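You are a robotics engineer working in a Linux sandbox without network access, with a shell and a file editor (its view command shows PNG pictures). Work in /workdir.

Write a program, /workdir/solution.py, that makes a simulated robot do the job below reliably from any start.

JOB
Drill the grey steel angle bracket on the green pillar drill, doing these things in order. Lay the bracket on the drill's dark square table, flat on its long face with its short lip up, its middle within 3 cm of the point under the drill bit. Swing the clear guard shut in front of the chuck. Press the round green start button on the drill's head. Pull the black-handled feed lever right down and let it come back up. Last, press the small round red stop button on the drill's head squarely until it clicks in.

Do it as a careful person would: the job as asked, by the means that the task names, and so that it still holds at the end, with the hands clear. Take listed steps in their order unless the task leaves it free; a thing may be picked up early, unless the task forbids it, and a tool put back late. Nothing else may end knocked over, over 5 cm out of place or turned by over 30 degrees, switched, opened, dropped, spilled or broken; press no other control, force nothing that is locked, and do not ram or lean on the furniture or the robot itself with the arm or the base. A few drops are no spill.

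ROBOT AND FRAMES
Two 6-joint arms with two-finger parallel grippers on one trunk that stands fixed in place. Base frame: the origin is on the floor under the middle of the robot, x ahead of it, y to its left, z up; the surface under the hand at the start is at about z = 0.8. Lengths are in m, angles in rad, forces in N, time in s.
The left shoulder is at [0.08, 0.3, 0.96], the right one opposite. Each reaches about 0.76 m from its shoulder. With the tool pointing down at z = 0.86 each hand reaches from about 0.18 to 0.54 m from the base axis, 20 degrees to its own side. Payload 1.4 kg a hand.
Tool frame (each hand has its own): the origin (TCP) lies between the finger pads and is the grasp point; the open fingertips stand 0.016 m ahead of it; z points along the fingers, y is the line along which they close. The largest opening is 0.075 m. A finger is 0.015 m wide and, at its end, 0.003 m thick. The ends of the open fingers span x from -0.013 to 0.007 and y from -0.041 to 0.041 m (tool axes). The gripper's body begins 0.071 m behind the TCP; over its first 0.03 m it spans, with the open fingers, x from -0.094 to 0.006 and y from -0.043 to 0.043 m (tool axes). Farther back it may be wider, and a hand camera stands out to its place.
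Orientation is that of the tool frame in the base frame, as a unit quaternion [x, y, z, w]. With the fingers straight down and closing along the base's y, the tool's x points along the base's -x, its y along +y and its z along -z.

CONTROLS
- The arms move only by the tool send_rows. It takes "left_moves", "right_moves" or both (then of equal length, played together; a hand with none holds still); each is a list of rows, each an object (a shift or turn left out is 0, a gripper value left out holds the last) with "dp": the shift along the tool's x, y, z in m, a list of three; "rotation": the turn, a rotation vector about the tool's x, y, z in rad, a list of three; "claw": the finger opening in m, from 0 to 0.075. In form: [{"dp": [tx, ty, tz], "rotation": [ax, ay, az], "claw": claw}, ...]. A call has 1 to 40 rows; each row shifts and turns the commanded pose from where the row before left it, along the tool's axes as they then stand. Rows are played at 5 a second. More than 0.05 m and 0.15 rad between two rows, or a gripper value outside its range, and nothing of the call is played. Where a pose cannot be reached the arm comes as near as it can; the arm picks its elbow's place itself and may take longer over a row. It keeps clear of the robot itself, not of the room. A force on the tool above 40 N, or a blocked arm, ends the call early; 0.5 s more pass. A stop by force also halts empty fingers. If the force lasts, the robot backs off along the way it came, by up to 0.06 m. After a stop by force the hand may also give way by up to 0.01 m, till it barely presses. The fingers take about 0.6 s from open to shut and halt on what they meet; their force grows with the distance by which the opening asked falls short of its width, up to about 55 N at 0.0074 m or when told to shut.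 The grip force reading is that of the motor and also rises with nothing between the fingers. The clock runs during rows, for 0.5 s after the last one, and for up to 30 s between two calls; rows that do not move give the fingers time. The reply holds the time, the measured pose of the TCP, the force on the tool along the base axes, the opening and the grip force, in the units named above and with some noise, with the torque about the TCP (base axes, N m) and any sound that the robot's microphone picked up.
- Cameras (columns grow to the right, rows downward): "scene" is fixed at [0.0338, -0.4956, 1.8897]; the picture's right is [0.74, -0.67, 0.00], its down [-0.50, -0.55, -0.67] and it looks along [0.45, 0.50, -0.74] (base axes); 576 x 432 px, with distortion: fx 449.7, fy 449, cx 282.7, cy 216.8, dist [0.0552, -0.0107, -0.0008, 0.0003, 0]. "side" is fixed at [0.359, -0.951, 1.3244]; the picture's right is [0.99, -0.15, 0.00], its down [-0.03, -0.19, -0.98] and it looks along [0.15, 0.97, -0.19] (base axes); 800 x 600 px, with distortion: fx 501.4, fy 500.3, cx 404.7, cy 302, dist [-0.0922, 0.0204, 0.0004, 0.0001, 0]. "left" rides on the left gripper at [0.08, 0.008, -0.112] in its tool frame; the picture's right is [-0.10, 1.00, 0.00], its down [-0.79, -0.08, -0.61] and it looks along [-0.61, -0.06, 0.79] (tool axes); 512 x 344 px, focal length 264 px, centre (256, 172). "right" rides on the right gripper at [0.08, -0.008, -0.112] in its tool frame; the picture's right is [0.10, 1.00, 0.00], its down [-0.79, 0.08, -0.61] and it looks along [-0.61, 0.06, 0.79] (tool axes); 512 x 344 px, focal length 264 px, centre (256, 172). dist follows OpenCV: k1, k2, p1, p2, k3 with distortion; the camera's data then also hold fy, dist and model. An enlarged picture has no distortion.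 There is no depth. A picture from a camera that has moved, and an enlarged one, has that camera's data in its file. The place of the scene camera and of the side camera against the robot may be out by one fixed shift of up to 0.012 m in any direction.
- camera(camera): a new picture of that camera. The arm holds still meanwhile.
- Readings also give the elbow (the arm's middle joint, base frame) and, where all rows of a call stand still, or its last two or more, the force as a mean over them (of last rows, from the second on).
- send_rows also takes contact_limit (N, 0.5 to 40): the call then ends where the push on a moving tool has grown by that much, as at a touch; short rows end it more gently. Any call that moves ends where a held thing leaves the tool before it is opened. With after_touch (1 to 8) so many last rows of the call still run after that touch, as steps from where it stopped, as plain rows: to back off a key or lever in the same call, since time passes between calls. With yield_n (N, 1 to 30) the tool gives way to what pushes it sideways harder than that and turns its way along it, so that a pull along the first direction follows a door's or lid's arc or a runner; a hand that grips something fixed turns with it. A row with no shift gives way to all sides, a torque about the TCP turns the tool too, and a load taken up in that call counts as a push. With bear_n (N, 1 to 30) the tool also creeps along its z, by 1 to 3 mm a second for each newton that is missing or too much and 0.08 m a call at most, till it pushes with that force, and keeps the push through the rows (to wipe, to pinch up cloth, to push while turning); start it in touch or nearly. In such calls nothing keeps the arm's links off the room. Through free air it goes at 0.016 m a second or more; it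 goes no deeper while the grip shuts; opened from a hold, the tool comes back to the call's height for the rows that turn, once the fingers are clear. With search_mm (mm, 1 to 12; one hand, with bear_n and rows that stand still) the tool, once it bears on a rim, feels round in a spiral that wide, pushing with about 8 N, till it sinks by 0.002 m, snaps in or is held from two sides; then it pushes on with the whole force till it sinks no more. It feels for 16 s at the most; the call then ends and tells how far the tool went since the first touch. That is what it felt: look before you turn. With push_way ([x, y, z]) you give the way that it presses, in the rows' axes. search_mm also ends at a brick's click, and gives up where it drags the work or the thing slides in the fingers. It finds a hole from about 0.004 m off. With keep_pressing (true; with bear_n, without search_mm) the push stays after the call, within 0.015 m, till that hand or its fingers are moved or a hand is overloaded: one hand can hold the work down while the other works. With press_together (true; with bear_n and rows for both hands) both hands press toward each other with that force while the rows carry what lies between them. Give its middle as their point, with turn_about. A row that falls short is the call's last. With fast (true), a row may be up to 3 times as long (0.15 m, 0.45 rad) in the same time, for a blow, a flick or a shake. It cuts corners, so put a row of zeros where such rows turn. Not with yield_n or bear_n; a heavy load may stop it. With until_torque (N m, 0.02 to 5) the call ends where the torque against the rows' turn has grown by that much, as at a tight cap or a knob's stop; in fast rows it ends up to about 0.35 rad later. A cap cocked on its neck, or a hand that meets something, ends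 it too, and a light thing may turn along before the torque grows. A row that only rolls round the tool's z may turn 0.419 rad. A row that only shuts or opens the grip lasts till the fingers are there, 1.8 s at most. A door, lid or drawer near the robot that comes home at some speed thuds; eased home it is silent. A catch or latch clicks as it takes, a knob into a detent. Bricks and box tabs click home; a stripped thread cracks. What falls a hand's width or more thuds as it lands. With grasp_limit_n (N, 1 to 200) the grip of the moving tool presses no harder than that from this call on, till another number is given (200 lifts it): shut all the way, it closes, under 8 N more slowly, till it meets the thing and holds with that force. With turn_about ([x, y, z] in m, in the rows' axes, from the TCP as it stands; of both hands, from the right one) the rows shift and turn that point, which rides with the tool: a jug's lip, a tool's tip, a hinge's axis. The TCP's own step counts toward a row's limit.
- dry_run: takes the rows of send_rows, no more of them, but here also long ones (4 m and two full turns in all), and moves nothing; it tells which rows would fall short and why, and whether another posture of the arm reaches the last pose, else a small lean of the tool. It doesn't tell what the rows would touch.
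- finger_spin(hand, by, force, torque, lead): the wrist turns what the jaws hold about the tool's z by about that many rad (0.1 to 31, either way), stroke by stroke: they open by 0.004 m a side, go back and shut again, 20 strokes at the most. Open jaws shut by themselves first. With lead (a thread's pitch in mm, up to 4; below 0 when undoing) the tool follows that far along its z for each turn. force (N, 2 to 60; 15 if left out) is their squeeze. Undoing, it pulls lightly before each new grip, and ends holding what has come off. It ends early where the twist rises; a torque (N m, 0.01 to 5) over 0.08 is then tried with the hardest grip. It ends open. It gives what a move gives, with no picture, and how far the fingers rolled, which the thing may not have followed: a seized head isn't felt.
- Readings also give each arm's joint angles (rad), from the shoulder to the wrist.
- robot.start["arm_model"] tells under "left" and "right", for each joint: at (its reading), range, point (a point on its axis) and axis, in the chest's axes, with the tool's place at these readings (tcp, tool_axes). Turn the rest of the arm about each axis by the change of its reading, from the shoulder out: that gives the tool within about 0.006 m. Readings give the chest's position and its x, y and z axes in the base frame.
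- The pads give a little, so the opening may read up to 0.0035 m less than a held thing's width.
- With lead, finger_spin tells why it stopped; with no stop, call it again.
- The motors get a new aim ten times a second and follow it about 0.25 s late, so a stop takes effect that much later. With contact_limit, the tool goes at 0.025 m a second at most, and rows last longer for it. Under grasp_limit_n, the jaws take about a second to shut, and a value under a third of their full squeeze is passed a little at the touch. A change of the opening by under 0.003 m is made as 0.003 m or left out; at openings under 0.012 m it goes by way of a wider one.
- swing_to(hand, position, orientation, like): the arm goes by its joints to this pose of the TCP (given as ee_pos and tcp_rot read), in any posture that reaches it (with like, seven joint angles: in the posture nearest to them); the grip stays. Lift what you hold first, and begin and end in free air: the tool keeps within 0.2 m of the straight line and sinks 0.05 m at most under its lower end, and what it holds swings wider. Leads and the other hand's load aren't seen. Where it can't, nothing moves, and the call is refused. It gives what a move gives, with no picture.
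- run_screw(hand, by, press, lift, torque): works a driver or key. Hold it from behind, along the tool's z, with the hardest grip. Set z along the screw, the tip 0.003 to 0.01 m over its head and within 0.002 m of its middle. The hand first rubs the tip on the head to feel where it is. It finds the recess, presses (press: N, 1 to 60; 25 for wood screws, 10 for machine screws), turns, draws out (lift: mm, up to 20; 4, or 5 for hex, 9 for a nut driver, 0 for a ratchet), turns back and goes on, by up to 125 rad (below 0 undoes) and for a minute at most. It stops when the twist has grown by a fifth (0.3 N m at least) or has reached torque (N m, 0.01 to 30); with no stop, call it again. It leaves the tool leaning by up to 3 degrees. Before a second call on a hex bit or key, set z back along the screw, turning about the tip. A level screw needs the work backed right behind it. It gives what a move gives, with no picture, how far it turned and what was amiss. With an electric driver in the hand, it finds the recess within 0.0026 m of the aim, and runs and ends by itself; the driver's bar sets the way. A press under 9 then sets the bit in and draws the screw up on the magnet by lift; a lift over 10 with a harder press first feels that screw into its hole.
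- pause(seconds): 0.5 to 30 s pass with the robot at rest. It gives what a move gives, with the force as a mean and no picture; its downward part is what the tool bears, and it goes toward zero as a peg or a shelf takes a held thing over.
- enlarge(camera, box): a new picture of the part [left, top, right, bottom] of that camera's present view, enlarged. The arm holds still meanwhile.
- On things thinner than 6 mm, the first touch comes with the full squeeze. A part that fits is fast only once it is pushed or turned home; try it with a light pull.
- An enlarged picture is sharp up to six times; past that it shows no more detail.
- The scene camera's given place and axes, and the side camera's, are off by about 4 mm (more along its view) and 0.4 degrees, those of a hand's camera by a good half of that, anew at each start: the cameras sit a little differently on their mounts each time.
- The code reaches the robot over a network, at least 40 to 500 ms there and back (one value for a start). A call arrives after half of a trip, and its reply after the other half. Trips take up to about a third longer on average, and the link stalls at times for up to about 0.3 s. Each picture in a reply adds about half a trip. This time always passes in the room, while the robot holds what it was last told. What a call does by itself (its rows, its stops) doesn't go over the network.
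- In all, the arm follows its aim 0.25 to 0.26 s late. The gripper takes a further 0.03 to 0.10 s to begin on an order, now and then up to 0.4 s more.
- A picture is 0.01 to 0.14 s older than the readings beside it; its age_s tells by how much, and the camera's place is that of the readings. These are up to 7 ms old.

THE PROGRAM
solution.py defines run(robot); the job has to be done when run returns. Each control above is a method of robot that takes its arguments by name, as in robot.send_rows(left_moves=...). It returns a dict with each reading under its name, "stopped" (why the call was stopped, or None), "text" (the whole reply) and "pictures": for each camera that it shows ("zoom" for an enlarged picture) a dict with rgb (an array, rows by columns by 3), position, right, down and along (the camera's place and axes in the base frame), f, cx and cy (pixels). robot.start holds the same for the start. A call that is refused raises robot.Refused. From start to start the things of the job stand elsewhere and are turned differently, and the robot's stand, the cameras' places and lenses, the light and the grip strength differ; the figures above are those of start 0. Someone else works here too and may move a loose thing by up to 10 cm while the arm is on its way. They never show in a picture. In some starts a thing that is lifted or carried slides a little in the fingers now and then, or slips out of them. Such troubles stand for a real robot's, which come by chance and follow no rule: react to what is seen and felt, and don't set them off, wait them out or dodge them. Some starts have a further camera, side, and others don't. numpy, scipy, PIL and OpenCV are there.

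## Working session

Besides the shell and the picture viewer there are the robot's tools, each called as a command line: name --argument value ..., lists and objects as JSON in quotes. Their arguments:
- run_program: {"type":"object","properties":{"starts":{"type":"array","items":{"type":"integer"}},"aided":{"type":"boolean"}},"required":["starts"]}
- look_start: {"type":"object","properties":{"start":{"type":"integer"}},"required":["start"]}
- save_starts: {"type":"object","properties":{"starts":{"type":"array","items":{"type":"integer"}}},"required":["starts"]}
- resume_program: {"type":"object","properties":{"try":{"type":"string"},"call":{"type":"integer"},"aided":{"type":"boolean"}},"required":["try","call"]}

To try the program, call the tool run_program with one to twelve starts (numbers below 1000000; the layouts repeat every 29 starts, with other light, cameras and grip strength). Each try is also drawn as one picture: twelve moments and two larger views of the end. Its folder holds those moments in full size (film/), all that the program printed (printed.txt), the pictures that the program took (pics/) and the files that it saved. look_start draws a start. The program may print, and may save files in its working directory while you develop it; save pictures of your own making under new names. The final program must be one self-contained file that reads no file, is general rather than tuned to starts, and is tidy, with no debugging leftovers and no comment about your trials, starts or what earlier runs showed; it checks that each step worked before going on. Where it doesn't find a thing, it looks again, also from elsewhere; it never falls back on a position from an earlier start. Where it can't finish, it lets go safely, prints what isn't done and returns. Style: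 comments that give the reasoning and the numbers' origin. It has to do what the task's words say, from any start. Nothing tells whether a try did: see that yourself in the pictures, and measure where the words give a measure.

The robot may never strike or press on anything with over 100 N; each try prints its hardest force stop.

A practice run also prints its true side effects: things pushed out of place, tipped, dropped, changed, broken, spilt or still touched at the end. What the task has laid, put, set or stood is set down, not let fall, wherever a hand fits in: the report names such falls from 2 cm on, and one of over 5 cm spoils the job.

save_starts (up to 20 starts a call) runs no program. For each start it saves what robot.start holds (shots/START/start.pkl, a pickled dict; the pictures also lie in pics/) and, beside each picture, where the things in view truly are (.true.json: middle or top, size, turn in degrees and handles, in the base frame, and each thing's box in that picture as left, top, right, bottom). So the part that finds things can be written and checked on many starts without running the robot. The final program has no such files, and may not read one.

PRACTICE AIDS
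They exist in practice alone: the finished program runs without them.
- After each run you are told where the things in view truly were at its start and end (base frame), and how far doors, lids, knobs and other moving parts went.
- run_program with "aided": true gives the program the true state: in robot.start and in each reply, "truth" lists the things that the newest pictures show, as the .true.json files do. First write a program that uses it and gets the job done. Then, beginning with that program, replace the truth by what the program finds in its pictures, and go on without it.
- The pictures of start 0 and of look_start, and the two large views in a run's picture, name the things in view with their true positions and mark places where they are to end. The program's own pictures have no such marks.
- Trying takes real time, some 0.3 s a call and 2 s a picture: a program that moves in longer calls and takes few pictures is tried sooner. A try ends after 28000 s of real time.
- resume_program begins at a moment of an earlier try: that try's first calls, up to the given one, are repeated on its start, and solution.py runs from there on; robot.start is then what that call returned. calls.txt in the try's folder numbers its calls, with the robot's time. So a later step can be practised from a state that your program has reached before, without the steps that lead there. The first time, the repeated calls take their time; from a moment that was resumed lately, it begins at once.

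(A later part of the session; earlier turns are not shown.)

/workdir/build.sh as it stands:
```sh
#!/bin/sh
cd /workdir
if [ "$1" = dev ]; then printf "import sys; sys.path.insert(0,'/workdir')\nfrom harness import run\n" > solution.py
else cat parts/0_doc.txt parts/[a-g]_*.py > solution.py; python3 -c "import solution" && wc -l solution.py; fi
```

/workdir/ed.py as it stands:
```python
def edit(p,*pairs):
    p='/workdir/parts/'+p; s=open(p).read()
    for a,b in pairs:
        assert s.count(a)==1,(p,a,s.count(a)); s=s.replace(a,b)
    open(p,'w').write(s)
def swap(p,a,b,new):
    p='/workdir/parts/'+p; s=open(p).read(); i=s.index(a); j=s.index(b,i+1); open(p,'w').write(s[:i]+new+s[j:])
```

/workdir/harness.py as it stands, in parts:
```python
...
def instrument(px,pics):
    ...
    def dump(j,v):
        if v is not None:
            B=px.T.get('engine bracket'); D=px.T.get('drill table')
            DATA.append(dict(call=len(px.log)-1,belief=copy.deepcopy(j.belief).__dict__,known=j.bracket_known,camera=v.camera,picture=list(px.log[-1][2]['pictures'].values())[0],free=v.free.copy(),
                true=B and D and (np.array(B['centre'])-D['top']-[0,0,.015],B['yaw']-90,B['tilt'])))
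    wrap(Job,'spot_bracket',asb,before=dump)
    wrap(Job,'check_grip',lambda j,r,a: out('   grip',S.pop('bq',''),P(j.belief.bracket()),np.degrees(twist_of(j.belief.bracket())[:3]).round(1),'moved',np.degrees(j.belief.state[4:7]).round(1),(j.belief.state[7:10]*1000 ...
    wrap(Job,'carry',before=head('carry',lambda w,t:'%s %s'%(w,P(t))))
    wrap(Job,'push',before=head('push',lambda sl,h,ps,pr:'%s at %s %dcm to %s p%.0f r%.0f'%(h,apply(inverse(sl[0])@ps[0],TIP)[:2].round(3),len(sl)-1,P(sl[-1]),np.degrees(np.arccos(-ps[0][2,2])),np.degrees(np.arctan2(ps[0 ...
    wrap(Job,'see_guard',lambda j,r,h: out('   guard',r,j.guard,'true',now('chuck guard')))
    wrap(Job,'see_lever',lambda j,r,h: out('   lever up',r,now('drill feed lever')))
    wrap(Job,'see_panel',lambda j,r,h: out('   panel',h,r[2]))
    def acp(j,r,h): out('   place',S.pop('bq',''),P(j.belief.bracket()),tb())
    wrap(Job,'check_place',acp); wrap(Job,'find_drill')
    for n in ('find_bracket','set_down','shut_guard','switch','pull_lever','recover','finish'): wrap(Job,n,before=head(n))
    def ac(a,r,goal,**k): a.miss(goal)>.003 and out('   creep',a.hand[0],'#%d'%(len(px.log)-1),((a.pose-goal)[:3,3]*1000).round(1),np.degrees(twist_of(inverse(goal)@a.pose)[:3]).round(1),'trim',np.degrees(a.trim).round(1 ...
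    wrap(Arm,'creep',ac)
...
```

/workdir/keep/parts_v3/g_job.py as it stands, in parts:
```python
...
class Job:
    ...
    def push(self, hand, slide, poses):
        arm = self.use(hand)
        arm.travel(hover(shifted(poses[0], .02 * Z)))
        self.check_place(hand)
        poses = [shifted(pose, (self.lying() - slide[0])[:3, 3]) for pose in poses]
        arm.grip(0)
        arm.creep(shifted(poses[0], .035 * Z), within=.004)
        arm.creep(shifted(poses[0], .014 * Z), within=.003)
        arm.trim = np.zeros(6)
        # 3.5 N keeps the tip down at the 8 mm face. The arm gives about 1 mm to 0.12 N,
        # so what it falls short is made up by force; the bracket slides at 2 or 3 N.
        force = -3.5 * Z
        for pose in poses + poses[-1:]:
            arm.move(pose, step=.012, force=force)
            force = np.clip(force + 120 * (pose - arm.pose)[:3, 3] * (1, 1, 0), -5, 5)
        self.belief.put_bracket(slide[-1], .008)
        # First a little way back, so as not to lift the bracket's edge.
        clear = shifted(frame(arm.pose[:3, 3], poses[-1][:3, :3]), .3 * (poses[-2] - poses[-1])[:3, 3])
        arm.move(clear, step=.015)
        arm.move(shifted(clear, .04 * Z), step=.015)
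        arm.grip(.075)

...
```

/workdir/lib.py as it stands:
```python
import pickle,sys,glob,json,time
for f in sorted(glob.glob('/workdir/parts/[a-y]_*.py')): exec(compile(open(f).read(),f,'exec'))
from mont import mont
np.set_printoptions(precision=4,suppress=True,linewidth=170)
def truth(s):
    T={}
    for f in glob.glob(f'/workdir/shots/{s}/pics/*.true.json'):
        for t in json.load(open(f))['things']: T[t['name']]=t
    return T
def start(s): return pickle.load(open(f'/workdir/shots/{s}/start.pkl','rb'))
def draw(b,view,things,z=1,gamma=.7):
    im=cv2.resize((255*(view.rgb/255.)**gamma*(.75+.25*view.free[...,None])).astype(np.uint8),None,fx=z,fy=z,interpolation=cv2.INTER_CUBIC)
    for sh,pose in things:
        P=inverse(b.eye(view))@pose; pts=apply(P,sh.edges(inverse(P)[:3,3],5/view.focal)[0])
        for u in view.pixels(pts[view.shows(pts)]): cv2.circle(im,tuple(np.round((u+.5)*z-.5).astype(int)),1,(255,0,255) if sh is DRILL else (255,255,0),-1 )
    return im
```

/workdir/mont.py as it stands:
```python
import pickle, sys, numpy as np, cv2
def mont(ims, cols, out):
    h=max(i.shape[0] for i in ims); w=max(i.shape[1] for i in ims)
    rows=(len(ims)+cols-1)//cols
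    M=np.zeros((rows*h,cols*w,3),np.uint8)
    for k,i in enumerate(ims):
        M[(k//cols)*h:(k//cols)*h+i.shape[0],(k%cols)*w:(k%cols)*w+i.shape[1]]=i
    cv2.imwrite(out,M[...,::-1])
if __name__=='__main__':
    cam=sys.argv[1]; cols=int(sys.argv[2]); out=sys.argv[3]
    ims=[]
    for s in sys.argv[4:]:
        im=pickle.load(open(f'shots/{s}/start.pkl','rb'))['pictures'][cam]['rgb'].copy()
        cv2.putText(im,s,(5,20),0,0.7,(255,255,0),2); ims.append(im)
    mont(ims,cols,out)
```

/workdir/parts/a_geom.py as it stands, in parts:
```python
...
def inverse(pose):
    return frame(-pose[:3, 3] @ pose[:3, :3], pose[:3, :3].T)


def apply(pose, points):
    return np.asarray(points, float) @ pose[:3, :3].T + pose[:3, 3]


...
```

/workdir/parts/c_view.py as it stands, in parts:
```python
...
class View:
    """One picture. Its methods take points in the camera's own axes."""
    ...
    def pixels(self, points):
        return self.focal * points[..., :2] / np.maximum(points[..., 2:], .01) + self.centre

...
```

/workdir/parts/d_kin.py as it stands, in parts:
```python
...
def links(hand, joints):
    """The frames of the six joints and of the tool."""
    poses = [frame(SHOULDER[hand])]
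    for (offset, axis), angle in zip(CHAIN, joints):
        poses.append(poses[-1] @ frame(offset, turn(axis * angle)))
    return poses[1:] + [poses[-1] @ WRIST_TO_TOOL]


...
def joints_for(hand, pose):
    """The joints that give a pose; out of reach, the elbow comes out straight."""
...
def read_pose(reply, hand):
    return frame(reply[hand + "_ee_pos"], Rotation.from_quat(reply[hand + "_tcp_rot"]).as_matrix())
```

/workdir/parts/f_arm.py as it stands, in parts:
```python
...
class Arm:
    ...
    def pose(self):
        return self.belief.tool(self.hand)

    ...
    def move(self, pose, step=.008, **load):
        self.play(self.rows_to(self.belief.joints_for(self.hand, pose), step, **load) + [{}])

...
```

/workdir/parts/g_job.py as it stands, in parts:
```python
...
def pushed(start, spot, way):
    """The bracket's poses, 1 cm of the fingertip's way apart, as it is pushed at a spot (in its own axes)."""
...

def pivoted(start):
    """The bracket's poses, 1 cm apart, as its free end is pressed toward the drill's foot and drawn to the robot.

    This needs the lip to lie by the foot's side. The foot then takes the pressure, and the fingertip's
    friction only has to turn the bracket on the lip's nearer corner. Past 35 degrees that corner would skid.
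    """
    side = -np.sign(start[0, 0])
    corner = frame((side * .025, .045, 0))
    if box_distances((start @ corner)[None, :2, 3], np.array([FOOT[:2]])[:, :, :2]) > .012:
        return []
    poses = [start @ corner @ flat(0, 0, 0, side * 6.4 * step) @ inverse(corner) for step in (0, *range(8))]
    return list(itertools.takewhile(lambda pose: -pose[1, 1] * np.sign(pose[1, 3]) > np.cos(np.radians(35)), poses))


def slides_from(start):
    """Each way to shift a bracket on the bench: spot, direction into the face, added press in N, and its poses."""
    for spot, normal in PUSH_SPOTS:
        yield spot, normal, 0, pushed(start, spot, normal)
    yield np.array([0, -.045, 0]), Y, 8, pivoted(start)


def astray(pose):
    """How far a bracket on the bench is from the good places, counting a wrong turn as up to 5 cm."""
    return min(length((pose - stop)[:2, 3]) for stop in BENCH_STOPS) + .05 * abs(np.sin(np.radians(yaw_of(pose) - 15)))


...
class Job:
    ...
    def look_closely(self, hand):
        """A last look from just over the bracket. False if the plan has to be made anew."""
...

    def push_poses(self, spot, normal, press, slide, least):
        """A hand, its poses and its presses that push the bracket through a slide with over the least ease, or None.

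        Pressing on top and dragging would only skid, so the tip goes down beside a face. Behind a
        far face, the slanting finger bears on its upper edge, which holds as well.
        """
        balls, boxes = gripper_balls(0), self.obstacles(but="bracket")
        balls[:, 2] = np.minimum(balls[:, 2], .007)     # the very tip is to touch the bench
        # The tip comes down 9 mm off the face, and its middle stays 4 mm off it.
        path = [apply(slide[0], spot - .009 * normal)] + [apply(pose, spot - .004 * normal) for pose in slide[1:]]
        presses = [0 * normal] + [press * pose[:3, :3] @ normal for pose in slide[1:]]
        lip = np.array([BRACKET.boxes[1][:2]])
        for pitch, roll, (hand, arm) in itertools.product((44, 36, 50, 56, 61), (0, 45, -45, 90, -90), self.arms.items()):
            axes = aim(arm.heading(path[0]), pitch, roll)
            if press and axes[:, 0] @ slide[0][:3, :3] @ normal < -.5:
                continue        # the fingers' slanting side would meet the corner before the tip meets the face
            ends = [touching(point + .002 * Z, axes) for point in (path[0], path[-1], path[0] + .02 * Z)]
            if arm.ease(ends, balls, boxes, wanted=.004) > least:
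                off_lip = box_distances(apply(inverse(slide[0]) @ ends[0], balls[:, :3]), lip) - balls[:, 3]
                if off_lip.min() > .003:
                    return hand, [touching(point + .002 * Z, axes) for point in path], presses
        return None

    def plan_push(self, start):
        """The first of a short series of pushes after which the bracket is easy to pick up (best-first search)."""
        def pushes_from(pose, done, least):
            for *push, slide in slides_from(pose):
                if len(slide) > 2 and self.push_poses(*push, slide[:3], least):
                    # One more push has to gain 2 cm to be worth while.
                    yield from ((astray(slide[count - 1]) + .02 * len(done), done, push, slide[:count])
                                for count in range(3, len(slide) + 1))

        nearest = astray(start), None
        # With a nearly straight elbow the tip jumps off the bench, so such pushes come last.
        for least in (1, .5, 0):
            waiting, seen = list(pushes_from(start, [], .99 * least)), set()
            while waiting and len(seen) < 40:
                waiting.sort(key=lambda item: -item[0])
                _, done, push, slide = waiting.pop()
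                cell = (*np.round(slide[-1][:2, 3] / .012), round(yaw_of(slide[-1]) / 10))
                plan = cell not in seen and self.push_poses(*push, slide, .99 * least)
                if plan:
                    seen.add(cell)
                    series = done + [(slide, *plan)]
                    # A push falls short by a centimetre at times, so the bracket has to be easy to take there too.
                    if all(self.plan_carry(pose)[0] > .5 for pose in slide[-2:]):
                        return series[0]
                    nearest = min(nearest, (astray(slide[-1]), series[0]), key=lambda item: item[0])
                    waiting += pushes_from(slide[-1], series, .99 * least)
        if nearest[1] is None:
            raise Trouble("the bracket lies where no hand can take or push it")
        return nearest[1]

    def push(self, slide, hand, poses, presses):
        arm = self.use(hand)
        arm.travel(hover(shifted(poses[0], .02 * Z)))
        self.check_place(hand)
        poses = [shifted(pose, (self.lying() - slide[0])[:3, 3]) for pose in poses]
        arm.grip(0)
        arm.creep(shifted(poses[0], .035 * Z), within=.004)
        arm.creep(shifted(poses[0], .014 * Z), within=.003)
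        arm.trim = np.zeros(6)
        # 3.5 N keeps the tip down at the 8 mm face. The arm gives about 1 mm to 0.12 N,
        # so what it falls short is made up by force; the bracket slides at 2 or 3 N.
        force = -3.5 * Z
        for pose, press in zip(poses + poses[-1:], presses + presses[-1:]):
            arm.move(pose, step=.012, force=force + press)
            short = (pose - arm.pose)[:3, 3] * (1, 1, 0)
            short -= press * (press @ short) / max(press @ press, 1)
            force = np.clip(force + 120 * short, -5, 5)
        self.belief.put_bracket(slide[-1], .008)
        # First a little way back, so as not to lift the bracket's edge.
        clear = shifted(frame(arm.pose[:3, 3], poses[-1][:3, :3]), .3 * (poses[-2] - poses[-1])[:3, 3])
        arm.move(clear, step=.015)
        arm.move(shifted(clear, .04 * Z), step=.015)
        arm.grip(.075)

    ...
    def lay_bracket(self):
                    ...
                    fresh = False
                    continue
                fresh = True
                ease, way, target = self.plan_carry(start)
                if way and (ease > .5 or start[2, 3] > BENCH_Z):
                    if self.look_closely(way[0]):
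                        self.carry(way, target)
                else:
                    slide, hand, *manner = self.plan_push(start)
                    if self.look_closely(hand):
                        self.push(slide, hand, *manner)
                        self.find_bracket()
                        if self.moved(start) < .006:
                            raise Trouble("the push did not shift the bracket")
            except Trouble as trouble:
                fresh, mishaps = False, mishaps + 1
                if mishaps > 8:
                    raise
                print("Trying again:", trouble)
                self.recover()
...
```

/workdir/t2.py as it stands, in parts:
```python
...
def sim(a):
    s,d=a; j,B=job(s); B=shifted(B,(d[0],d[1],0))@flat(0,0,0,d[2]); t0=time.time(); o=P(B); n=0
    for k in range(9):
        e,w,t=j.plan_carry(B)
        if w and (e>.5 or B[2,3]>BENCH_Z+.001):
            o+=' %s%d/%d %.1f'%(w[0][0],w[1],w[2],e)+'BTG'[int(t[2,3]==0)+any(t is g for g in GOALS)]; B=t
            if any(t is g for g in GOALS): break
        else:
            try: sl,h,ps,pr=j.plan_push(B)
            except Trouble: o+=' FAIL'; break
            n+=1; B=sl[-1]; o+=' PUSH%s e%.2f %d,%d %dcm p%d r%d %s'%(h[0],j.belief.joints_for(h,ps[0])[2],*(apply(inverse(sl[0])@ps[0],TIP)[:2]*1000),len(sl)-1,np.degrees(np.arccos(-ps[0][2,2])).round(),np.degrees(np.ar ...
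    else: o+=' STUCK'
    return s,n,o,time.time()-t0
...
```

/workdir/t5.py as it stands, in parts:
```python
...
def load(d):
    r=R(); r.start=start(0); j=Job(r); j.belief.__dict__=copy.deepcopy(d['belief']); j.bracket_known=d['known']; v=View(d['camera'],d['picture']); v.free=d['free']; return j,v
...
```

View /workdir/v/a.png

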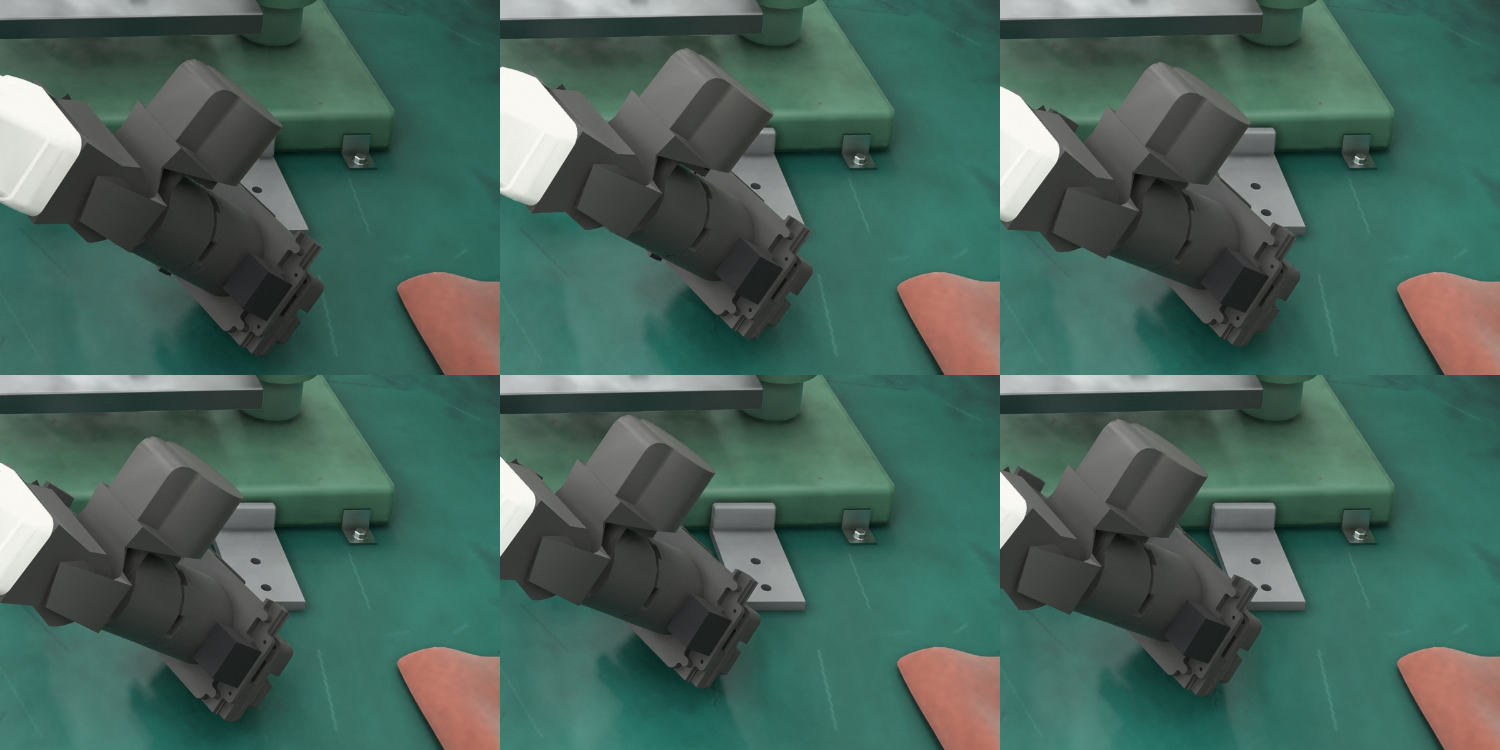

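```bash
cd /workdir && cat > t.py <<'E'
from lib import *
L=pickle.load(open('runs/035_start86/calls.pkl','rb')); ims=[]
for i,(n,k,o) in enumerate(L):
    if n=='enlarge' and k['camera']=='side':
        v=View('side',o['pictures']['zoom']); T=read_pose(L[i-1][2],'right'); q=joints_for('right',T); im=v.rgb.copy()
        print(i,q.round(3),(apply(T,TIP)*1000).round(),o['pictures']['zoom'].get('age_s'),'right_ee_pos' in o and o['right_ee_pos'])
        pts=np.vstack([apply(T,list(itertools.product((-.094,.006),(-.043,.043),(-.071,)))+[TIP,(.08,0,-.112)]),[apply(links('right',q)[k],at) for k,at,_ in ARM_BALLS[3:]]])
        for u in v.pixels(apply(inverse(v.pose),pts)): cv2.circle(im,tuple(u.astype(int)),5,(255,255,0),-1)
        ims.append(cv2.resize(im,(640,480)))
mont(ims[:4],2,'v/a.png')
E
python3 t.py
```

```text
26 [0.308 1.401 0.556 0.395 0.048 1.565] [719. -31. 789.] 0.076 False
28 [0.335 1.439 0.48  0.435 0.073 1.57 ] [712.  -8. 790.] 0.093 False
30 [0.338 1.301 0.73  0.175 0.067 1.581] [723.  -3. 826.] 0.092 False
32 [0.342 1.254 0.869 0.131 0.058 1.592] [707.  -8. 806.] 0.113 False
34 [0.382 1.233 0.951 0.122 0.085 1.594] [678.  16. 788.] 0.123 False
36 [0.369 1.178 1.066 0.024 0.045 1.601] [682.   1. 793.] 0.065 False
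38 [ 0.365  1.133  1.133 -0.027  0.001  1.614] [686.  -9. 804.] 0.065 False
40 [ 0.365  1.134  1.134 -0.028  0.012  1.613] [684.  -8. 803.] 0.075 False
```

View /workdir/v/a.png

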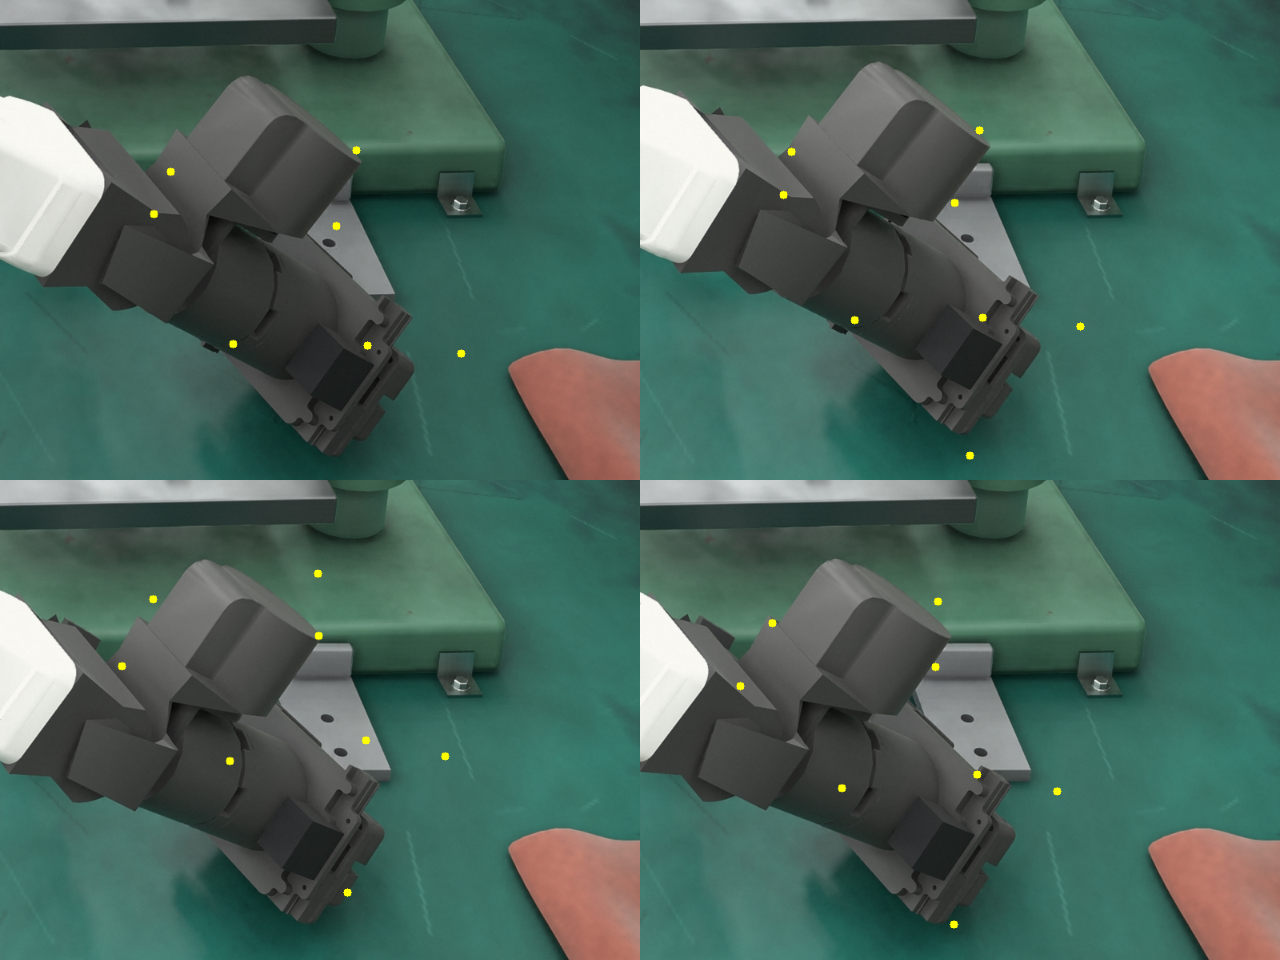

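```bash
cd /workdir && python3 - <<'E'
from ed import *
s=open('parts/g_job.py').read()
a=s.index('def pivoted(start):'); b=s.index('def astray(pose):')
open('parts/g_job.py','w').write(s[:a]+s[b:])
edit('g_job.py',
('''    def push_poses(self, spot, normal, press, slide, least):
        """A hand, its poses and its presses that push''','''    def push_poses(self, spot, normal, slide, least):
        """A hand and its poses that push'''),
('''        presses = [0 * normal] + [press * pose[:3, :3] @ normal for pose in slide[1:]]
''',''),
('''            if press and axes[:, 0] @ slide[0][:3, :3] @ normal < -.5:
                continue        # the fingers' slanting side would meet the corner before the tip meets the face
''',''),
(' for point in path], presses',' for point in path]'),
('''            for *push, slide in slides_from(pose):
''','''            for push in PUSH_SPOTS:
                slide = pushed(pose, *push)
'''),
('def push(self, slide, hand, poses, presses):','def push(self, slide, hand, poses):'),
('''        for pose, press in zip(poses + poses[-1:], presses + presses[-1:]):
            arm.move(pose, step=.012, force=force + press)
            short = (pose - arm.pose)[:3, 3] * (1, 1, 0)
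            short -= press * (press @ short) / max(press @ press, 1)
            force = np.clip(force + 120 * short, -5, 5)
''','''        for pose in poses + poses[-1:]:
            arm.move(pose, step=.012, force=force)
            force = np.clip(force + 120 * (pose - arm.pose)[:3, 3] * (1, 1, 0), -5, 5)
'''),
('''                    slide, hand, *manner = self.plan_push(start)
                    if self.look_closely(hand):
                        self.push(slide, hand, *manner)
''','''                    slide, hand, poses = self.plan_push(start)
                    if self.look_closely(hand):
                        self.push(slide, hand, poses)
'''),
('        # With a nearly straight elbow the tip jumps off the bench, so such pushes come last.',
 '        # With a nearly straight elbow the readings of a tip that bears on the bench are poor, so such pushes come last.'))
E
sed -i "s/lambda sl,h,ps,pr:/lambda sl,h,ps:/" harness.py; sed -i 's/try: sl,h,ps,pr=/try: sl,h,ps=/' t2.py; OMP_NUM_THREADS=1 python3 t2.py | cut -c1-260; ./build.sh dev; cat rs.py
```

```text
1 (-.029 -.176 0) PUSHr e1.02 34,20 7cm p50 r0 (-.083 -.190 32) PUSHr e1.36 34,8 7cm p44 r0 (-.143 -.227 32) r0/66 1.0T l0/74 1.0G 0s
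3 (.104 -.230 0) PUSHr e0.62 34,-4 7cm p56 r90 (.041 -.213 -32) PUSHr e0.72 33,20 7cm p50 r0 (-.013 -.197 0) r0/38 0.7B r0/50 1.0T l0/74 1.0G 2s
12 (-.058 -.172 0) PUSHr e1.63 -33,-36 2cm p44 r0 (-.048 -.171 14) PUSHr e1.10 34,21 7cm p44 r45 (-.097 -.202 46) r0/50 1.0T l0/74 1.0G 1s
15 (-.036 -.177 0) PUSHr e0.83 34,20 2cm p44 r0 (-.052 -.178 9) PUSHr e1.05 33,7 7cm p44 r0 (-.121 -.193 9) PUSHr e1.58 33,8 5cm p44 r0 (-.171 -.200 9) l0/74 1.0G 0s
22 (.098 -.229 0) PUSHr e0.69 34,8 7cm p56 r90 (.028 -.229 0) r0/50 1.0T l0/74 1.0G 1s
24 (-.141 -.165 0) PUSHr e1.92 34,8 5cm p44 r0 (-.191 -.165 0) r0/74 1.0G 0s
26 (-.089 -.186 0) PUSHr e1.57 34,20 7cm p44 r0 (-.143 -.202 32) r0/74 0.5G 0s
28 (.112 -.170 0) PUSHr e0.51 34,-19 4cm p61 r90 (.084 -.172 -27) PUSHr e0.72 34,8 7cm p56 r90 (.022 -.172 -27) PUSHr e0.86 33,20 7cm p44 r90 (-.033 -.168 4) PUSHr e1.03 33,20 7cm p44 r45 (-.086 -.189 36) PUSHr e1.45 33,-4 7cm p44 r0 (-.147 -.213 4) l0/74 1.0G
import sys,glob,re
# compact digest of a batch of runs
for d in sorted(glob.glob('runs/%s_start*'%sys.argv[1])):
    L=open(d+'/dev.txt').read().split('\n'); print('==',d[5:])
    for l in L:
        l=re.sub(r'(?<![\d])0\.',".",l); l=re.sub(' +',' ',l)
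        m=re.search(r'gauge #\d+ \w+ q([\d.]+)',l)
        if m and (float(m.group(1))>.62 or 'all' not in sys.argv): continue
        if re.search(r'heard: click|panel|lever up True|switch|finish|pull_lever|set_down|find_bracket|shut_guard|guard True (90|0) |push . \[2\. \. \.\]|PRINT The br',l): continue
        if l.startswith(' lev '): w=l.split(); l=' lev '+' '.join(w[10:-10:2]+w[-13:-9:2]+w[-1:])
        if l: print(l[:170])
```

run_program --starts '[117,119,128,138,140,135,136,137]' --aided true

```text
start 117: the program ran to its end; ended at 346 s after 212 calls; force stops 0; side effects: none; picture: runs/036_start117/film.png
truly, at the start (base frame, m): engine bracket middle [0.671, -0.176, 0.815], turned 90.0 degrees; drill table top [0.7, 0.0, 0.92], turned -90.0 degrees; chuck guard middle [0.683, 0.117, 1.076], turned to 90.0 degrees (shut 0.0, open 100.0); pillar drill start button middle [0.626, 0.028, 1.25], slid to -0.0 (shut 0.0, open 0.004); drill feed lever middle [0.641, -0.089, 1.305], turned to -0.0 degrees (shut 0.0, open 100.0); pillar drill stop button middle [0.626, -0.028, 1.25], slid to -0.0 (shut 0.0, open 0.004); hand tools drawer middle [0.653, -0.2, 0.659], slid to 0.0 (shut 0.0, open 0.359); pressed parts bin middle [0.72, 0.57, 0.84], turned -90.0 degrees
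truly, at the end (base frame, m): engine bracket middle [0.694, -0.001, 0.935], turned 91.0 degrees; drill table top [0.7, 0.0, 0.92], turned -90.0 degrees; chuck guard middle [0.664, 0.014, 1.076], turned to -0.0 degrees (shut 0.0, open 100.0); pillar drill start button middle [0.626, 0.028, 1.25], slid to -0.0 (shut 0.0, open 0.004); drill feed lever middle [0.641, -0.089, 1.305], turned to -0.0 degrees (shut 0.0, open 100.0); pillar drill stop button middle [0.626, -0.028, 1.25], slid to -0.0 (shut 0.0, open 0.004); wire wheel start button middle [0.631, -0.61, 0.86], slid to -0.0 (shut 0.0, open 0.004)
truly, parts that move: chuck guard turns from 0 (shut) to 100 (open) degrees: 90 at the start, -0 to 90 on the way, -0 at the end; pillar drill start button slides from 0 (shut) to 4 (open) mm: -0 at the start, -0 to 4 on the way, -0 at the end; drill feed lever turns from 0 (shut) to 100 (open) degrees: -0 at the start, -0 to 80.1 on the way, -0 at the end; pillar drill stop button slides from 0 (shut) to 4 (open) mm: -0 at the start, -0 to 4 on the way, -0 at the end; hand tools drawer slides from 0 (shut) to 359 (open) mm: 0 at the start, 0 to 0 on the way, 0 at the end; drill chuck turns from 0 (shut) to 360 (open) degrees: 0 at the start, 0 to 308760 on the way, 308760 at the end; drill quill slides from 0 (shut) to 80 (open) mm: -0 at the start, -0 to 64.1 on the way, -0 at the end; wire wheel start button slides from 0 (shut) to 4 (open) mm: -0 at the start, -0 to -0 on the way, -0 at the end
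Trying again: the bracket seems to have been moved
Trying again: no free way for the left hand
The bracket is drilled and the drill is stopped.
calls 213 t 346.2 cpu 25

start 119: the program ran to its end; ended at 324 s after 203 calls; force stops 0; side effects: none; picture: runs/036_start119/film.png
truly, at the start (base frame, m): engine bracket middle [0.754, -0.18, 0.815], turned 90.0 degrees; drill table top [0.65, 0.05, 0.92], turned -90.0 degrees; chuck guard middle [0.633, 0.167, 1.076], turned to 90.0 degrees (shut 0.0, open 100.0); pillar drill start button middle [0.576, 0.078, 1.25], slid to -0.0 (shut 0.0, open 0.004); drill feed lever middle [0.591, -0.039, 1.305], turned to -0.0 degrees (shut 0.0, open 100.0); pillar drill stop button middle [0.576, 0.022, 1.25], slid to -0.0 (shut 0.0, open 0.004); wire wheel start button middle [0.581, -0.56, 0.86], slid to -0.0 (shut 0.0, open 0.004); hand tools drawer middle [0.603, -0.15, 0.659], slid to 0.0 (shut 0.0, open 0.359); wire wheel stop button middle [0.581, -0.615, 0.86], slid to -0.0 (shut 0.0, open 0.004); drill chuck middle [0.65, 0.05, 1.069], turned to 0.0 degrees (shut 0.0, open 360.0); pressed parts bin middle [0.67, 0.62, 0.84], turned -90.0 degrees; drill quill middle [0.65, 0.05, 1.143], slid to -0.0 (shut 0.0, open 0.08)
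truly, at the end (base frame, m): engine bracket middle [0.644, 0.054, 0.935], turned 90.0 degrees; drill table top [0.65, 0.05, 0.92], turned -90.0 degrees; chuck guard middle [0.614, 0.064, 1.076], turned to -0.0 degrees (shut 0.0, open 100.0); pillar drill start button middle [0.576, 0.078, 1.25], slid to -0.0 (shut 0.0, open 0.004); drill feed lever middle [0.591, -0.039, 1.305], turned to -0.0 degrees (shut 0.0, open 100.0); pillar drill stop button middle [0.576, 0.022, 1.25], slid to -0.0 (shut 0.0, open 0.004); wire wheel start button middle [0.581, -0.56, 0.86], slid to -0.0 (shut 0.0, open 0.004); wire wheel stop button middle [0.581, -0.615, 0.86], slid to -0.0 (shut 0.0, open 0.004)
truly, parts that move: chuck guard turns from 0 (shut) to 100 (open) degrees: 90 at the start, -0 to 90 on the way, -0 at the end; pillar drill start button slides from 0 (shut) to 4 (open) mm: -0 at the start, -0 to 4 on the way, -0 at the end; drill feed lever turns from 0 (shut) to 100 (open) degrees: -0 at the start, -0 to 80.1 on the way, -0 at the end; pillar drill stop button slides from 0 (shut) to 4 (open) mm: -0 at the start, -0 to 3.5 on the way, -0 at the end; wire wheel start button slides from 0 (shut) to 4 (open) mm: -0 at the start, -0 to -0 on the way, -0 at the end; hand tools drawer slides from 0 (shut) to 359 (open) mm: 0 at the start, 0 to 0 on the way, 0 at the end; wire wheel stop button slides from 0 (shut) to 4 (open) mm: -0 at the start, -0 to -0 on the way, -0 at the end; drill chuck turns from 0 (shut) to 360 (open) degrees: 0 at the start, 0 to 335094 on the way, 335094 at the end
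The bracket is drilled and the drill is stopped.
calls 204 t 323.7 cpu 20

start 128: the program ran to its end; ended at 351 s after 234 calls; force stops 1, the hardest at 40 N; side effects: none; picture: runs/036_start128/film.png
truly, at the start (base frame, m): engine bracket middle [0.642, -0.172, 0.815], turned 90.0 degrees; drill table top [0.7, 0.0, 0.92], turned -90.0 degrees; chuck guard middle [0.683, 0.117, 1.076], turned to 90.0 degrees (shut 0.0, open 100.0); pillar drill start button middle [0.626, 0.028, 1.25], slid to -0.0 (shut 0.0, open 0.004); drill feed lever middle [0.641, -0.089, 1.305], turned to -0.0 degrees (shut 0.0, open 100.0); pillar drill stop button middle [0.626, -0.028, 1.25], slid to -0.0 (shut 0.0, open 0.004); hand tools drawer middle [0.653, -0.2, 0.659], slid to 0.0 (shut 0.0, open 0.359); pressed parts bin middle [0.72, 0.57, 0.84], turned -90.0 degrees
truly, at the end (base frame, m): engine bracket middle [0.695, 0.0, 0.935], turned 90.0 degrees; drill table top [0.7, 0.0, 0.92], turned -90.0 degrees; chuck guard middle [0.664, 0.014, 1.076], turned to 0.0 degrees (shut 0.0, open 100.0); pillar drill start button middle [0.626, 0.028, 1.25], slid to -0.0 (shut 0.0, open 0.004); drill feed lever middle [0.641, -0.089, 1.305], turned to -0.0 degrees (shut 0.0, open 100.0); pillar drill stop button middle [0.626, -0.028, 1.25], slid to -0.0 (shut 0.0, open 0.004); wire wheel start button middle [0.631, -0.61, 0.86], slid to -0.0 (shut 0.0, open 0.004)
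truly, parts that move: chuck guard turns from 0 (shut) to 100 (open) degrees: 90 at the start, 0 to 90 on the way, 0 at the end; pillar drill start button slides from 0 (shut) to 4 (open) mm: -0 at the start, -0 to 4 on the way, -0 at the end; drill feed lever turns from 0 (shut) to 100 (open) degrees: -0 at the start, -0 to 80.1 on the way, -0 at the end; pillar drill stop button slides from 0 (shut) to 4 (open) mm: -0 at the start, -0 to 4 on the way, -0 at the end; hand tools drawer slides from 0 (shut) to 359 (open) mm: 0 at the start, 0 to 0 on the way, 0 at the end; drill chuck turns from 0 (shut) to 360 (open) degrees: 0 at the start, 0 to 285407 on the way, 285407 at the end; drill quill slides from 0 (shut) to 80 (open) mm: -0 at the start, -0 to 64.1 on the way, -0 at the end; wire wheel start button slides from 0 (shut) to 4 (open) mm: -0 at the start, -0 to -0 on the way, -0 at the end
Trying again: the right hand was stopped: stopped in row 3 (right hand): the force on the tool passed its limit at 40 N (the readings are from after the stop); the commanded pose is now the measured one
The bracket is drilled and the drill is stopped.
calls 235 t 350.6 cpu 22

start 138: the program ran to its end; ended at 638 s after 377 calls; force stops 3, the hardest at 40 N; side effects: none; picture: runs/036_start138/film.png
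truly, at the start (base frame, m): engine bracket middle [0.748, -0.179, 0.815], turned 90.0 degrees; drill table top [0.65, 0.05, 0.92], turned -90.0 degrees; chuck guard middle [0.633, 0.167, 1.076], turned to 90.0 degrees (shut 0.0, open 100.0); pillar drill start button middle [0.576, 0.078, 1.25], slid to -0.0 (shut 0.0, open 0.004); drill feed lever middle [0.591, -0.039, 1.305], turned to -0.0 degrees (shut 0.0, open 100.0); pillar drill stop button middle [0.576, 0.022, 1.25], slid to -0.0 (shut 0.0, open 0.004); hand tools drawer middle [0.603, -0.15, 0.659], slid to 0.0 (shut 0.0, open 0.359); wire wheel stop button middle [0.581, -0.615, 0.86], slid to -0.0 (shut 0.0, open 0.004); drill chuck middle [0.65, 0.05, 1.069], turned to 0.0 degrees (shut 0.0, open 360.0); pressed parts bin middle [0.67, 0.62, 0.84], turned -90.0 degrees; drill quill middle [0.65, 0.05, 1.143], slid to -0.0 (shut 0.0, open 0.08)
truly, at the end (base frame, m): engine bracket middle [0.641, 0.051, 0.935], turned 90.0 degrees; drill table top [0.65, 0.05, 0.92], turned -90.0 degrees; chuck guard middle [0.614, 0.064, 1.076], turned to -0.0 degrees (shut 0.0, open 100.0); pillar drill start button middle [0.576, 0.078, 1.25], slid to -0.0 (shut 0.0, open 0.004); drill feed lever middle [0.591, -0.039, 1.305], turned to -0.0 degrees (shut 0.0, open 100.0); pillar drill stop button middle [0.576, 0.022, 1.25], slid to -0.0 (shut 0.0, open 0.004); wire wheel start button middle [0.581, -0.56, 0.86], slid to -0.0 (shut 0.0, open 0.004); wire wheel stop button middle [0.581, -0.615, 0.86], slid to -0.0 (shut 0.0, open 0.004)
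truly, parts that move: chuck guard turns from 0 (shut) to 100 (open) degrees: 90 at the start, -0 to 90 on the way, -0 at the end; pillar drill start button slides from 0 (shut) to 4 (open) mm: -0 at the start, -0 to 4 on the way, -0 at the end; drill feed lever turns from 0 (shut) to 100 (open) degrees: -0 at the start, -0 to 80.1 on the way, -0 at the end; pillar drill stop button slides from 0 (shut) to 4 (open) mm: -0 at the start, -0 to 4 on the way, -0 at the end; hand tools drawer slides from 0 (shut) to 359 (open) mm: 0 at the start, 0 to 0 on the way, 0 at the end; wire wheel stop button slides from 0 (shut) to 4 (open) mm: -0 at the start, -0 to -0 on the way, -0 at the end; drill chuck turns from 0 (shut) to 360 (open) degrees: 0 at the start, 0 to 353817 on the way, 353817 at the end; drill quill slides from 0 (shut) to 80 (open) mm: -0 at the start, -0 to 64.1 on the way, -0 at the end
Trying again: the right hand was stopped: stopped in row 4 (right hand): the force on the tool passed its limit at 40 N (the readings are from after the stop); the commanded pose is now the measured one
Trying again: the right hand was stopped: stopped in row 3 (right hand): the force on the tool passed its limit at 40 N (the readings are from after the stop); the commanded pose is now the measured one
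Trying again: the right hand was stopped: stopped in row 4 (right hand): the force on the tool passed its limit at 40 N (the readings are from after the stop); the commanded pose is now the measured one
Trying again: the left hand was stopped: stopped in row 5 (left hand): the held thing left the tool; the commanded pose is now the measured one
Trying again: no free way for the left hand
The bracket is drilled and the drill is stopped.
calls 378 t 637.9 cpu 37

start 140: the program ran to its end; ended at 252 s after 168 calls; force stops 0; side effects: none; picture: runs/036_start140/film.png
truly, at the start (base frame, m): engine bracket middle [0.509, -0.165, 0.815], turned 90.0 degrees; drill table top [0.65, 0.0, 0.92], turned -90.0 degrees; chuck guard middle [0.633, 0.117, 1.076], turned to 90.0 degrees (shut 0.0, open 100.0); pillar drill start button middle [0.576, 0.028, 1.25], slid to -0.0 (shut 0.0, open 0.004); drill feed lever middle [0.591, -0.089, 1.305], turned to -0.0 degrees (shut 0.0, open 100.0); pillar drill stop button middle [0.576, -0.028, 1.25], slid to -0.0 (shut 0.0, open 0.004); hand tools drawer middle [0.603, -0.2, 0.659], slid to 0.0 (shut 0.0, open 0.359); wire wheel start button middle [0.581, -0.61, 0.86], slid to -0.0 (shut 0.0, open 0.004); pressed parts bin middle [0.67, 0.57, 0.84], turned -90.0 degrees; drill chuck middle [0.65, 0.0, 1.069], turned to 0.0 degrees (shut 0.0, open 360.0)
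truly, at the end (base frame, m): engine bracket middle [0.644, -0.002, 0.935], turned 90.0 degrees; drill table top [0.65, 0.0, 0.92], turned -90.0 degrees; chuck guard middle [0.614, 0.014, 1.076], turned to 0.0 degrees (shut 0.0, open 100.0); pillar drill start button middle [0.576, 0.028, 1.25], slid to -0.0 (shut 0.0, open 0.004); drill feed lever middle [0.591, -0.089, 1.305], turned to -0.0 degrees (shut 0.0, open 100.0); pillar drill stop button middle [0.576, -0.028, 1.25], slid to -0.0 (shut 0.0, open 0.004); wire wheel start button middle [0.581, -0.61, 0.86], slid to -0.0 (shut 0.0, open 0.004); wire wheel stop button middle [0.581, -0.665, 0.86], slid to -0.0 (shut 0.0, open 0.004)
truly, parts that move: chuck guard turns from 0 (shut) to 100 (open) degrees: 90 at the start, 0 to 90 on the way, 0 at the end; pillar drill start button slides from 0 (shut) to 4 (open) mm: -0 at the start, -0 to 3.7 on the way, -0 at the end; drill feed lever turns from 0 (shut) to 100 (open) degrees: -0 at the start, -0 to 80.1 on the way, -0 at the end; pillar drill stop button slides from 0 (shut) to 4 (open) mm: -0 at the start, -0 to 4 on the way, -0 at the end; hand tools drawer slides from 0 (shut) to 359 (open) mm: 0 at the start, 0 to 0 on the way, 0 at the end; wire wheel start button slides from 0 (shut) to 4 (open) mm: -0 at the start, -0 to -0 on the way, -0 at the end; drill chuck turns from 0 (shut) to 360 (open) degrees: 0 at the start, 0 to 276097 on the way, 276097 at the end; drill quill slides from 0 (shut) to 80 (open) mm: -0 at the start, -0 to 64.1 on the way, -0 at the end
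The bracket is drilled and the drill is stopped.
calls 169 t 251.5 cpu 17

start 135: the program ran to its end; ended at 357 s after 182 calls; force stops 0; side effects: none; picture: runs/036_start135/film.png
truly, at the start (base frame, m): engine bracket middle [0.64, -0.236, 0.815], turned 90.0 degrees; drill table top [0.7, 0.0, 0.92], turned -90.0 degrees; chuck guard middle [0.683, 0.117, 1.076], turned to 90.0 degrees (shut 0.0, open 100.0); pillar drill start button middle [0.626, 0.028, 1.25], slid to -0.0 (shut 0.0, open 0.004); drill feed lever middle [0.641, -0.089, 1.305], turned to -0.0 degrees (shut 0.0, open 100.0); pillar drill stop button middle [0.626, -0.028, 1.25], slid to -0.0 (shut 0.0, open 0.004); hand tools drawer middle [0.653, -0.2, 0.659], slid to 0.0 (shut 0.0, open 0.359); wire wheel start button middle [0.631, -0.61, 0.86], slid to -0.0 (shut 0.0, open 0.004); pressed parts bin middle [0.72, 0.57, 0.84], turned -90.0 degrees
truly, at the end (base frame, m): engine bracket middle [0.694, -0.001, 0.935], turned 90.0 degrees; drill table top [0.7, 0.0, 0.92], turned -90.0 degrees; chuck guard middle [0.664, 0.014, 1.076], turned to 0.0 degrees (shut 0.0, open 100.0); pillar drill start button middle [0.626, 0.028, 1.25], slid to -0.0 (shut 0.0, open 0.004); drill feed lever middle [0.641, -0.089, 1.305], turned to -0.0 degrees (shut 0.0, open 100.0); pillar drill stop button middle [0.626, -0.028, 1.25], slid to -0.0 (shut 0.0, open 0.004); wire wheel start button middle [0.631, -0.61, 0.86], slid to -0.0 (shut 0.0, open 0.004)
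truly, parts that move: chuck guard turns from 0 (shut) to 100 (open) degrees: 90 at the start, 0 to 90 on the way, 0 at the end; pillar drill start button slides from 0 (shut) to 4 (open) mm: -0 at the start, -0 to 4 on the way, -0 at the end; drill feed lever turns from 0 (shut) to 100 (open) degrees: -0 at the start, -0 to 80.1 on the way, -0 at the end; pillar drill stop button slides from 0 (shut) to 4 (open) mm: -0 at the start, -0 to 4 on the way, -0 at the end; hand tools drawer slides from 0 (shut) to 359 (open) mm: 0 at the start, 0 to 0 on the way, 0 at the end; wire wheel start button slides from 0 (shut) to 4 (open) mm: -0 at the start, -0 to -0 on the way, -0 at the end; drill chuck turns from 0 (shut) to 360 (open) degrees: 0 at the start, 0 to 373127 on the way, 373127 at the end; drill quill slides from 0 (shut) to 80 (open) mm: -0 at the start, -0 to 64.1 on the way, -0 at the end
The bracket is drilled and the drill is stopped.
calls 183 t 357.1 cpu 20

start 136: the program ran to its end; ended at 254 s after 169 calls; force stops 0; side effects: none; picture: runs/036_start136/film.png
truly, at the start (base frame, m): engine bracket middle [0.659, -0.322, 0.815], turned 90.0 degrees; drill table top [0.65, -0.05, 0.92], turned -90.0 degrees; chuck guard middle [0.633, 0.067, 1.076], turned to 90.0 degrees (shut 0.0, open 100.0); pillar drill start button middle [0.576, -0.022, 1.25], slid to -0.0 (shut 0.0, open 0.004); drill feed lever middle [0.591, -0.139, 1.305], turned to -0.0 degrees (shut 0.0, open 100.0); pillar drill stop button middle [0.576, -0.078, 1.25], slid to -0.0 (shut 0.0, open 0.004); hand tools drawer middle [0.603, -0.25, 0.659], slid to 0.0 (shut 0.0, open 0.359); pressed parts bin middle [0.67, 0.52, 0.84], turned -90.0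 degrees; drill chuck middle [0.65, -0.05, 1.069], turned to 0.0 degrees (shut 0.0, open 360.0); drill quill middle [0.65, -0.05, 1.143], slid to -0.0 (shut 0.0, open 0.08)
truly, at the end (base frame, m): engine bracket middle [0.645, -0.046, 0.935], turned 90.0 degrees; drill table top [0.65, -0.05, 0.92], turned -90.0 degrees; chuck guard middle [0.614, -0.036, 1.076], turned to -0.0 degrees (shut 0.0, open 100.0); pillar drill start button middle [0.576, -0.022, 1.25], slid to -0.0 (shut 0.0, open 0.004); drill feed lever middle [0.591, -0.139, 1.305], turned to -0.0 degrees (shut 0.0, open 100.0); pillar drill stop button middle [0.576, -0.078, 1.25], slid to -0.0 (shut 0.0, open 0.004)
truly, parts that move: chuck guard turns from 0 (shut) to 100 (open) degrees: 90 at the start, -0 to 90 on the way, -0 at the end; pillar drill start button slides from 0 (shut) to 4 (open) mm: -0 at the start, -0 to 4 on the way, -0 at the end; drill feed lever turns from 0 (shut) to 100 (open) degrees: -0 at the start, -0 to 80.1 on the way, -0 at the end; pillar drill stop button slides from 0 (shut) to 4 (open) mm: -0 at the start, -0 to 4 on the way, -0 at the end; hand tools drawer slides from 0 (shut) to 359 (open) mm: 0 at the start, 0 to 0 on the way, 0 at the end; drill chuck turns from 0 (shut) to 360 (open) degrees: 0 at the start, 0 to 280813 on the way, 280813 at the end; drill quill slides from 0 (shut) to 80 (open) mm: -0 at the start, -0 to 64 on the way, -0 at the end; wire wheel start button slides from 0 (shut) to 4 (open) mm: -0 at the start, -0 to -0 on the way, -0 at the end
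The bracket is drilled and the drill is stopped.
calls 170 t 254.1 cpu 15

start 137: the program ran to its end; ended at 260 s after 152 calls; force stops 0; side effects: none; picture: runs/036_start137/film.png
truly, at the start (base frame, m): engine bracket middle [0.481, -0.184, 0.815], turned 90.0 degrees; drill table top [0.7, 0.0, 0.92], turned -90.0 degrees; chuck guard middle [0.683, 0.117, 1.076], turned to 90.0 degrees (shut 0.0, open 100.0); pillar drill start button middle [0.626, 0.028, 1.25], slid to -0.0 (shut 0.0, open 0.004); drill feed lever middle [0.641, -0.089, 1.305], turned to -0.0 degrees (shut 0.0, open 100.0); pillar drill stop button middle [0.626, -0.028, 1.25], slid to -0.0 (shut 0.0, open 0.004); hand tools drawer middle [0.653, -0.2, 0.659], slid to 0.0 (shut 0.0, open 0.359); pressed parts bin middle [0.72, 0.57, 0.84], turned -90.0 degrees
truly, at the end (base frame, m): engine bracket middle [0.693, 0.002, 0.935], turned 90.0 degrees; drill table top [0.7, 0.0, 0.92], turned -90.0 degrees; chuck guard middle [0.664, 0.014, 1.076], turned to -0.0 degrees (shut 0.0, open 100.0); pillar drill start button middle [0.626, 0.028, 1.25], slid to -0.0 (shut 0.0, open 0.004); drill feed lever middle [0.641, -0.089, 1.305], turned to -0.0 degrees (shut 0.0, open 100.0); pillar drill stop button middle [0.626, -0.028, 1.25], slid to -0.0 (shut 0.0, open 0.004); wire wheel start button middle [0.631, -0.61, 0.86], slid to -0.0 (shut 0.0, open 0.004)
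truly, parts that move: chuck guard turns from 0 (shut) to 100 (open) degrees: 90 at the start, -0 to 90 on the way, -0 at the end; pillar drill start button slides from 0 (shut) to 4 (open) mm: -0 at the start, -0 to 4 on the way, -0 at the end; drill feed lever turns from 0 (shut) to 100 (open) degrees: -0 at the start, -0 to 80.1 on the way, -0 at the end; pillar drill stop button slides from 0 (shut) to 4 (open) mm: -0 at the start, -0 to 4 on the way, -0 at the end; hand tools drawer slides from 0 (shut) to 359 (open) mm: 0 at the start, 0 to 0 on the way, 0 at the end; drill chuck turns from 0 (shut) to 360 (open) degrees: 0 at the start, 0 to 347204 on the way, 347204 at the end; wire wheel start button slides from 0 (shut) to 4 (open) mm: -0 at the start, -0 to -0 on the way, -0 at the end; drill quill slides from 0 (shut) to 80 (open) mm: -0 at the start, -0 to 64.1 on the way, -0 at the end
The bracket is drilled and the drill is stopped.
calls 153 t 259.8 cpu 16
```

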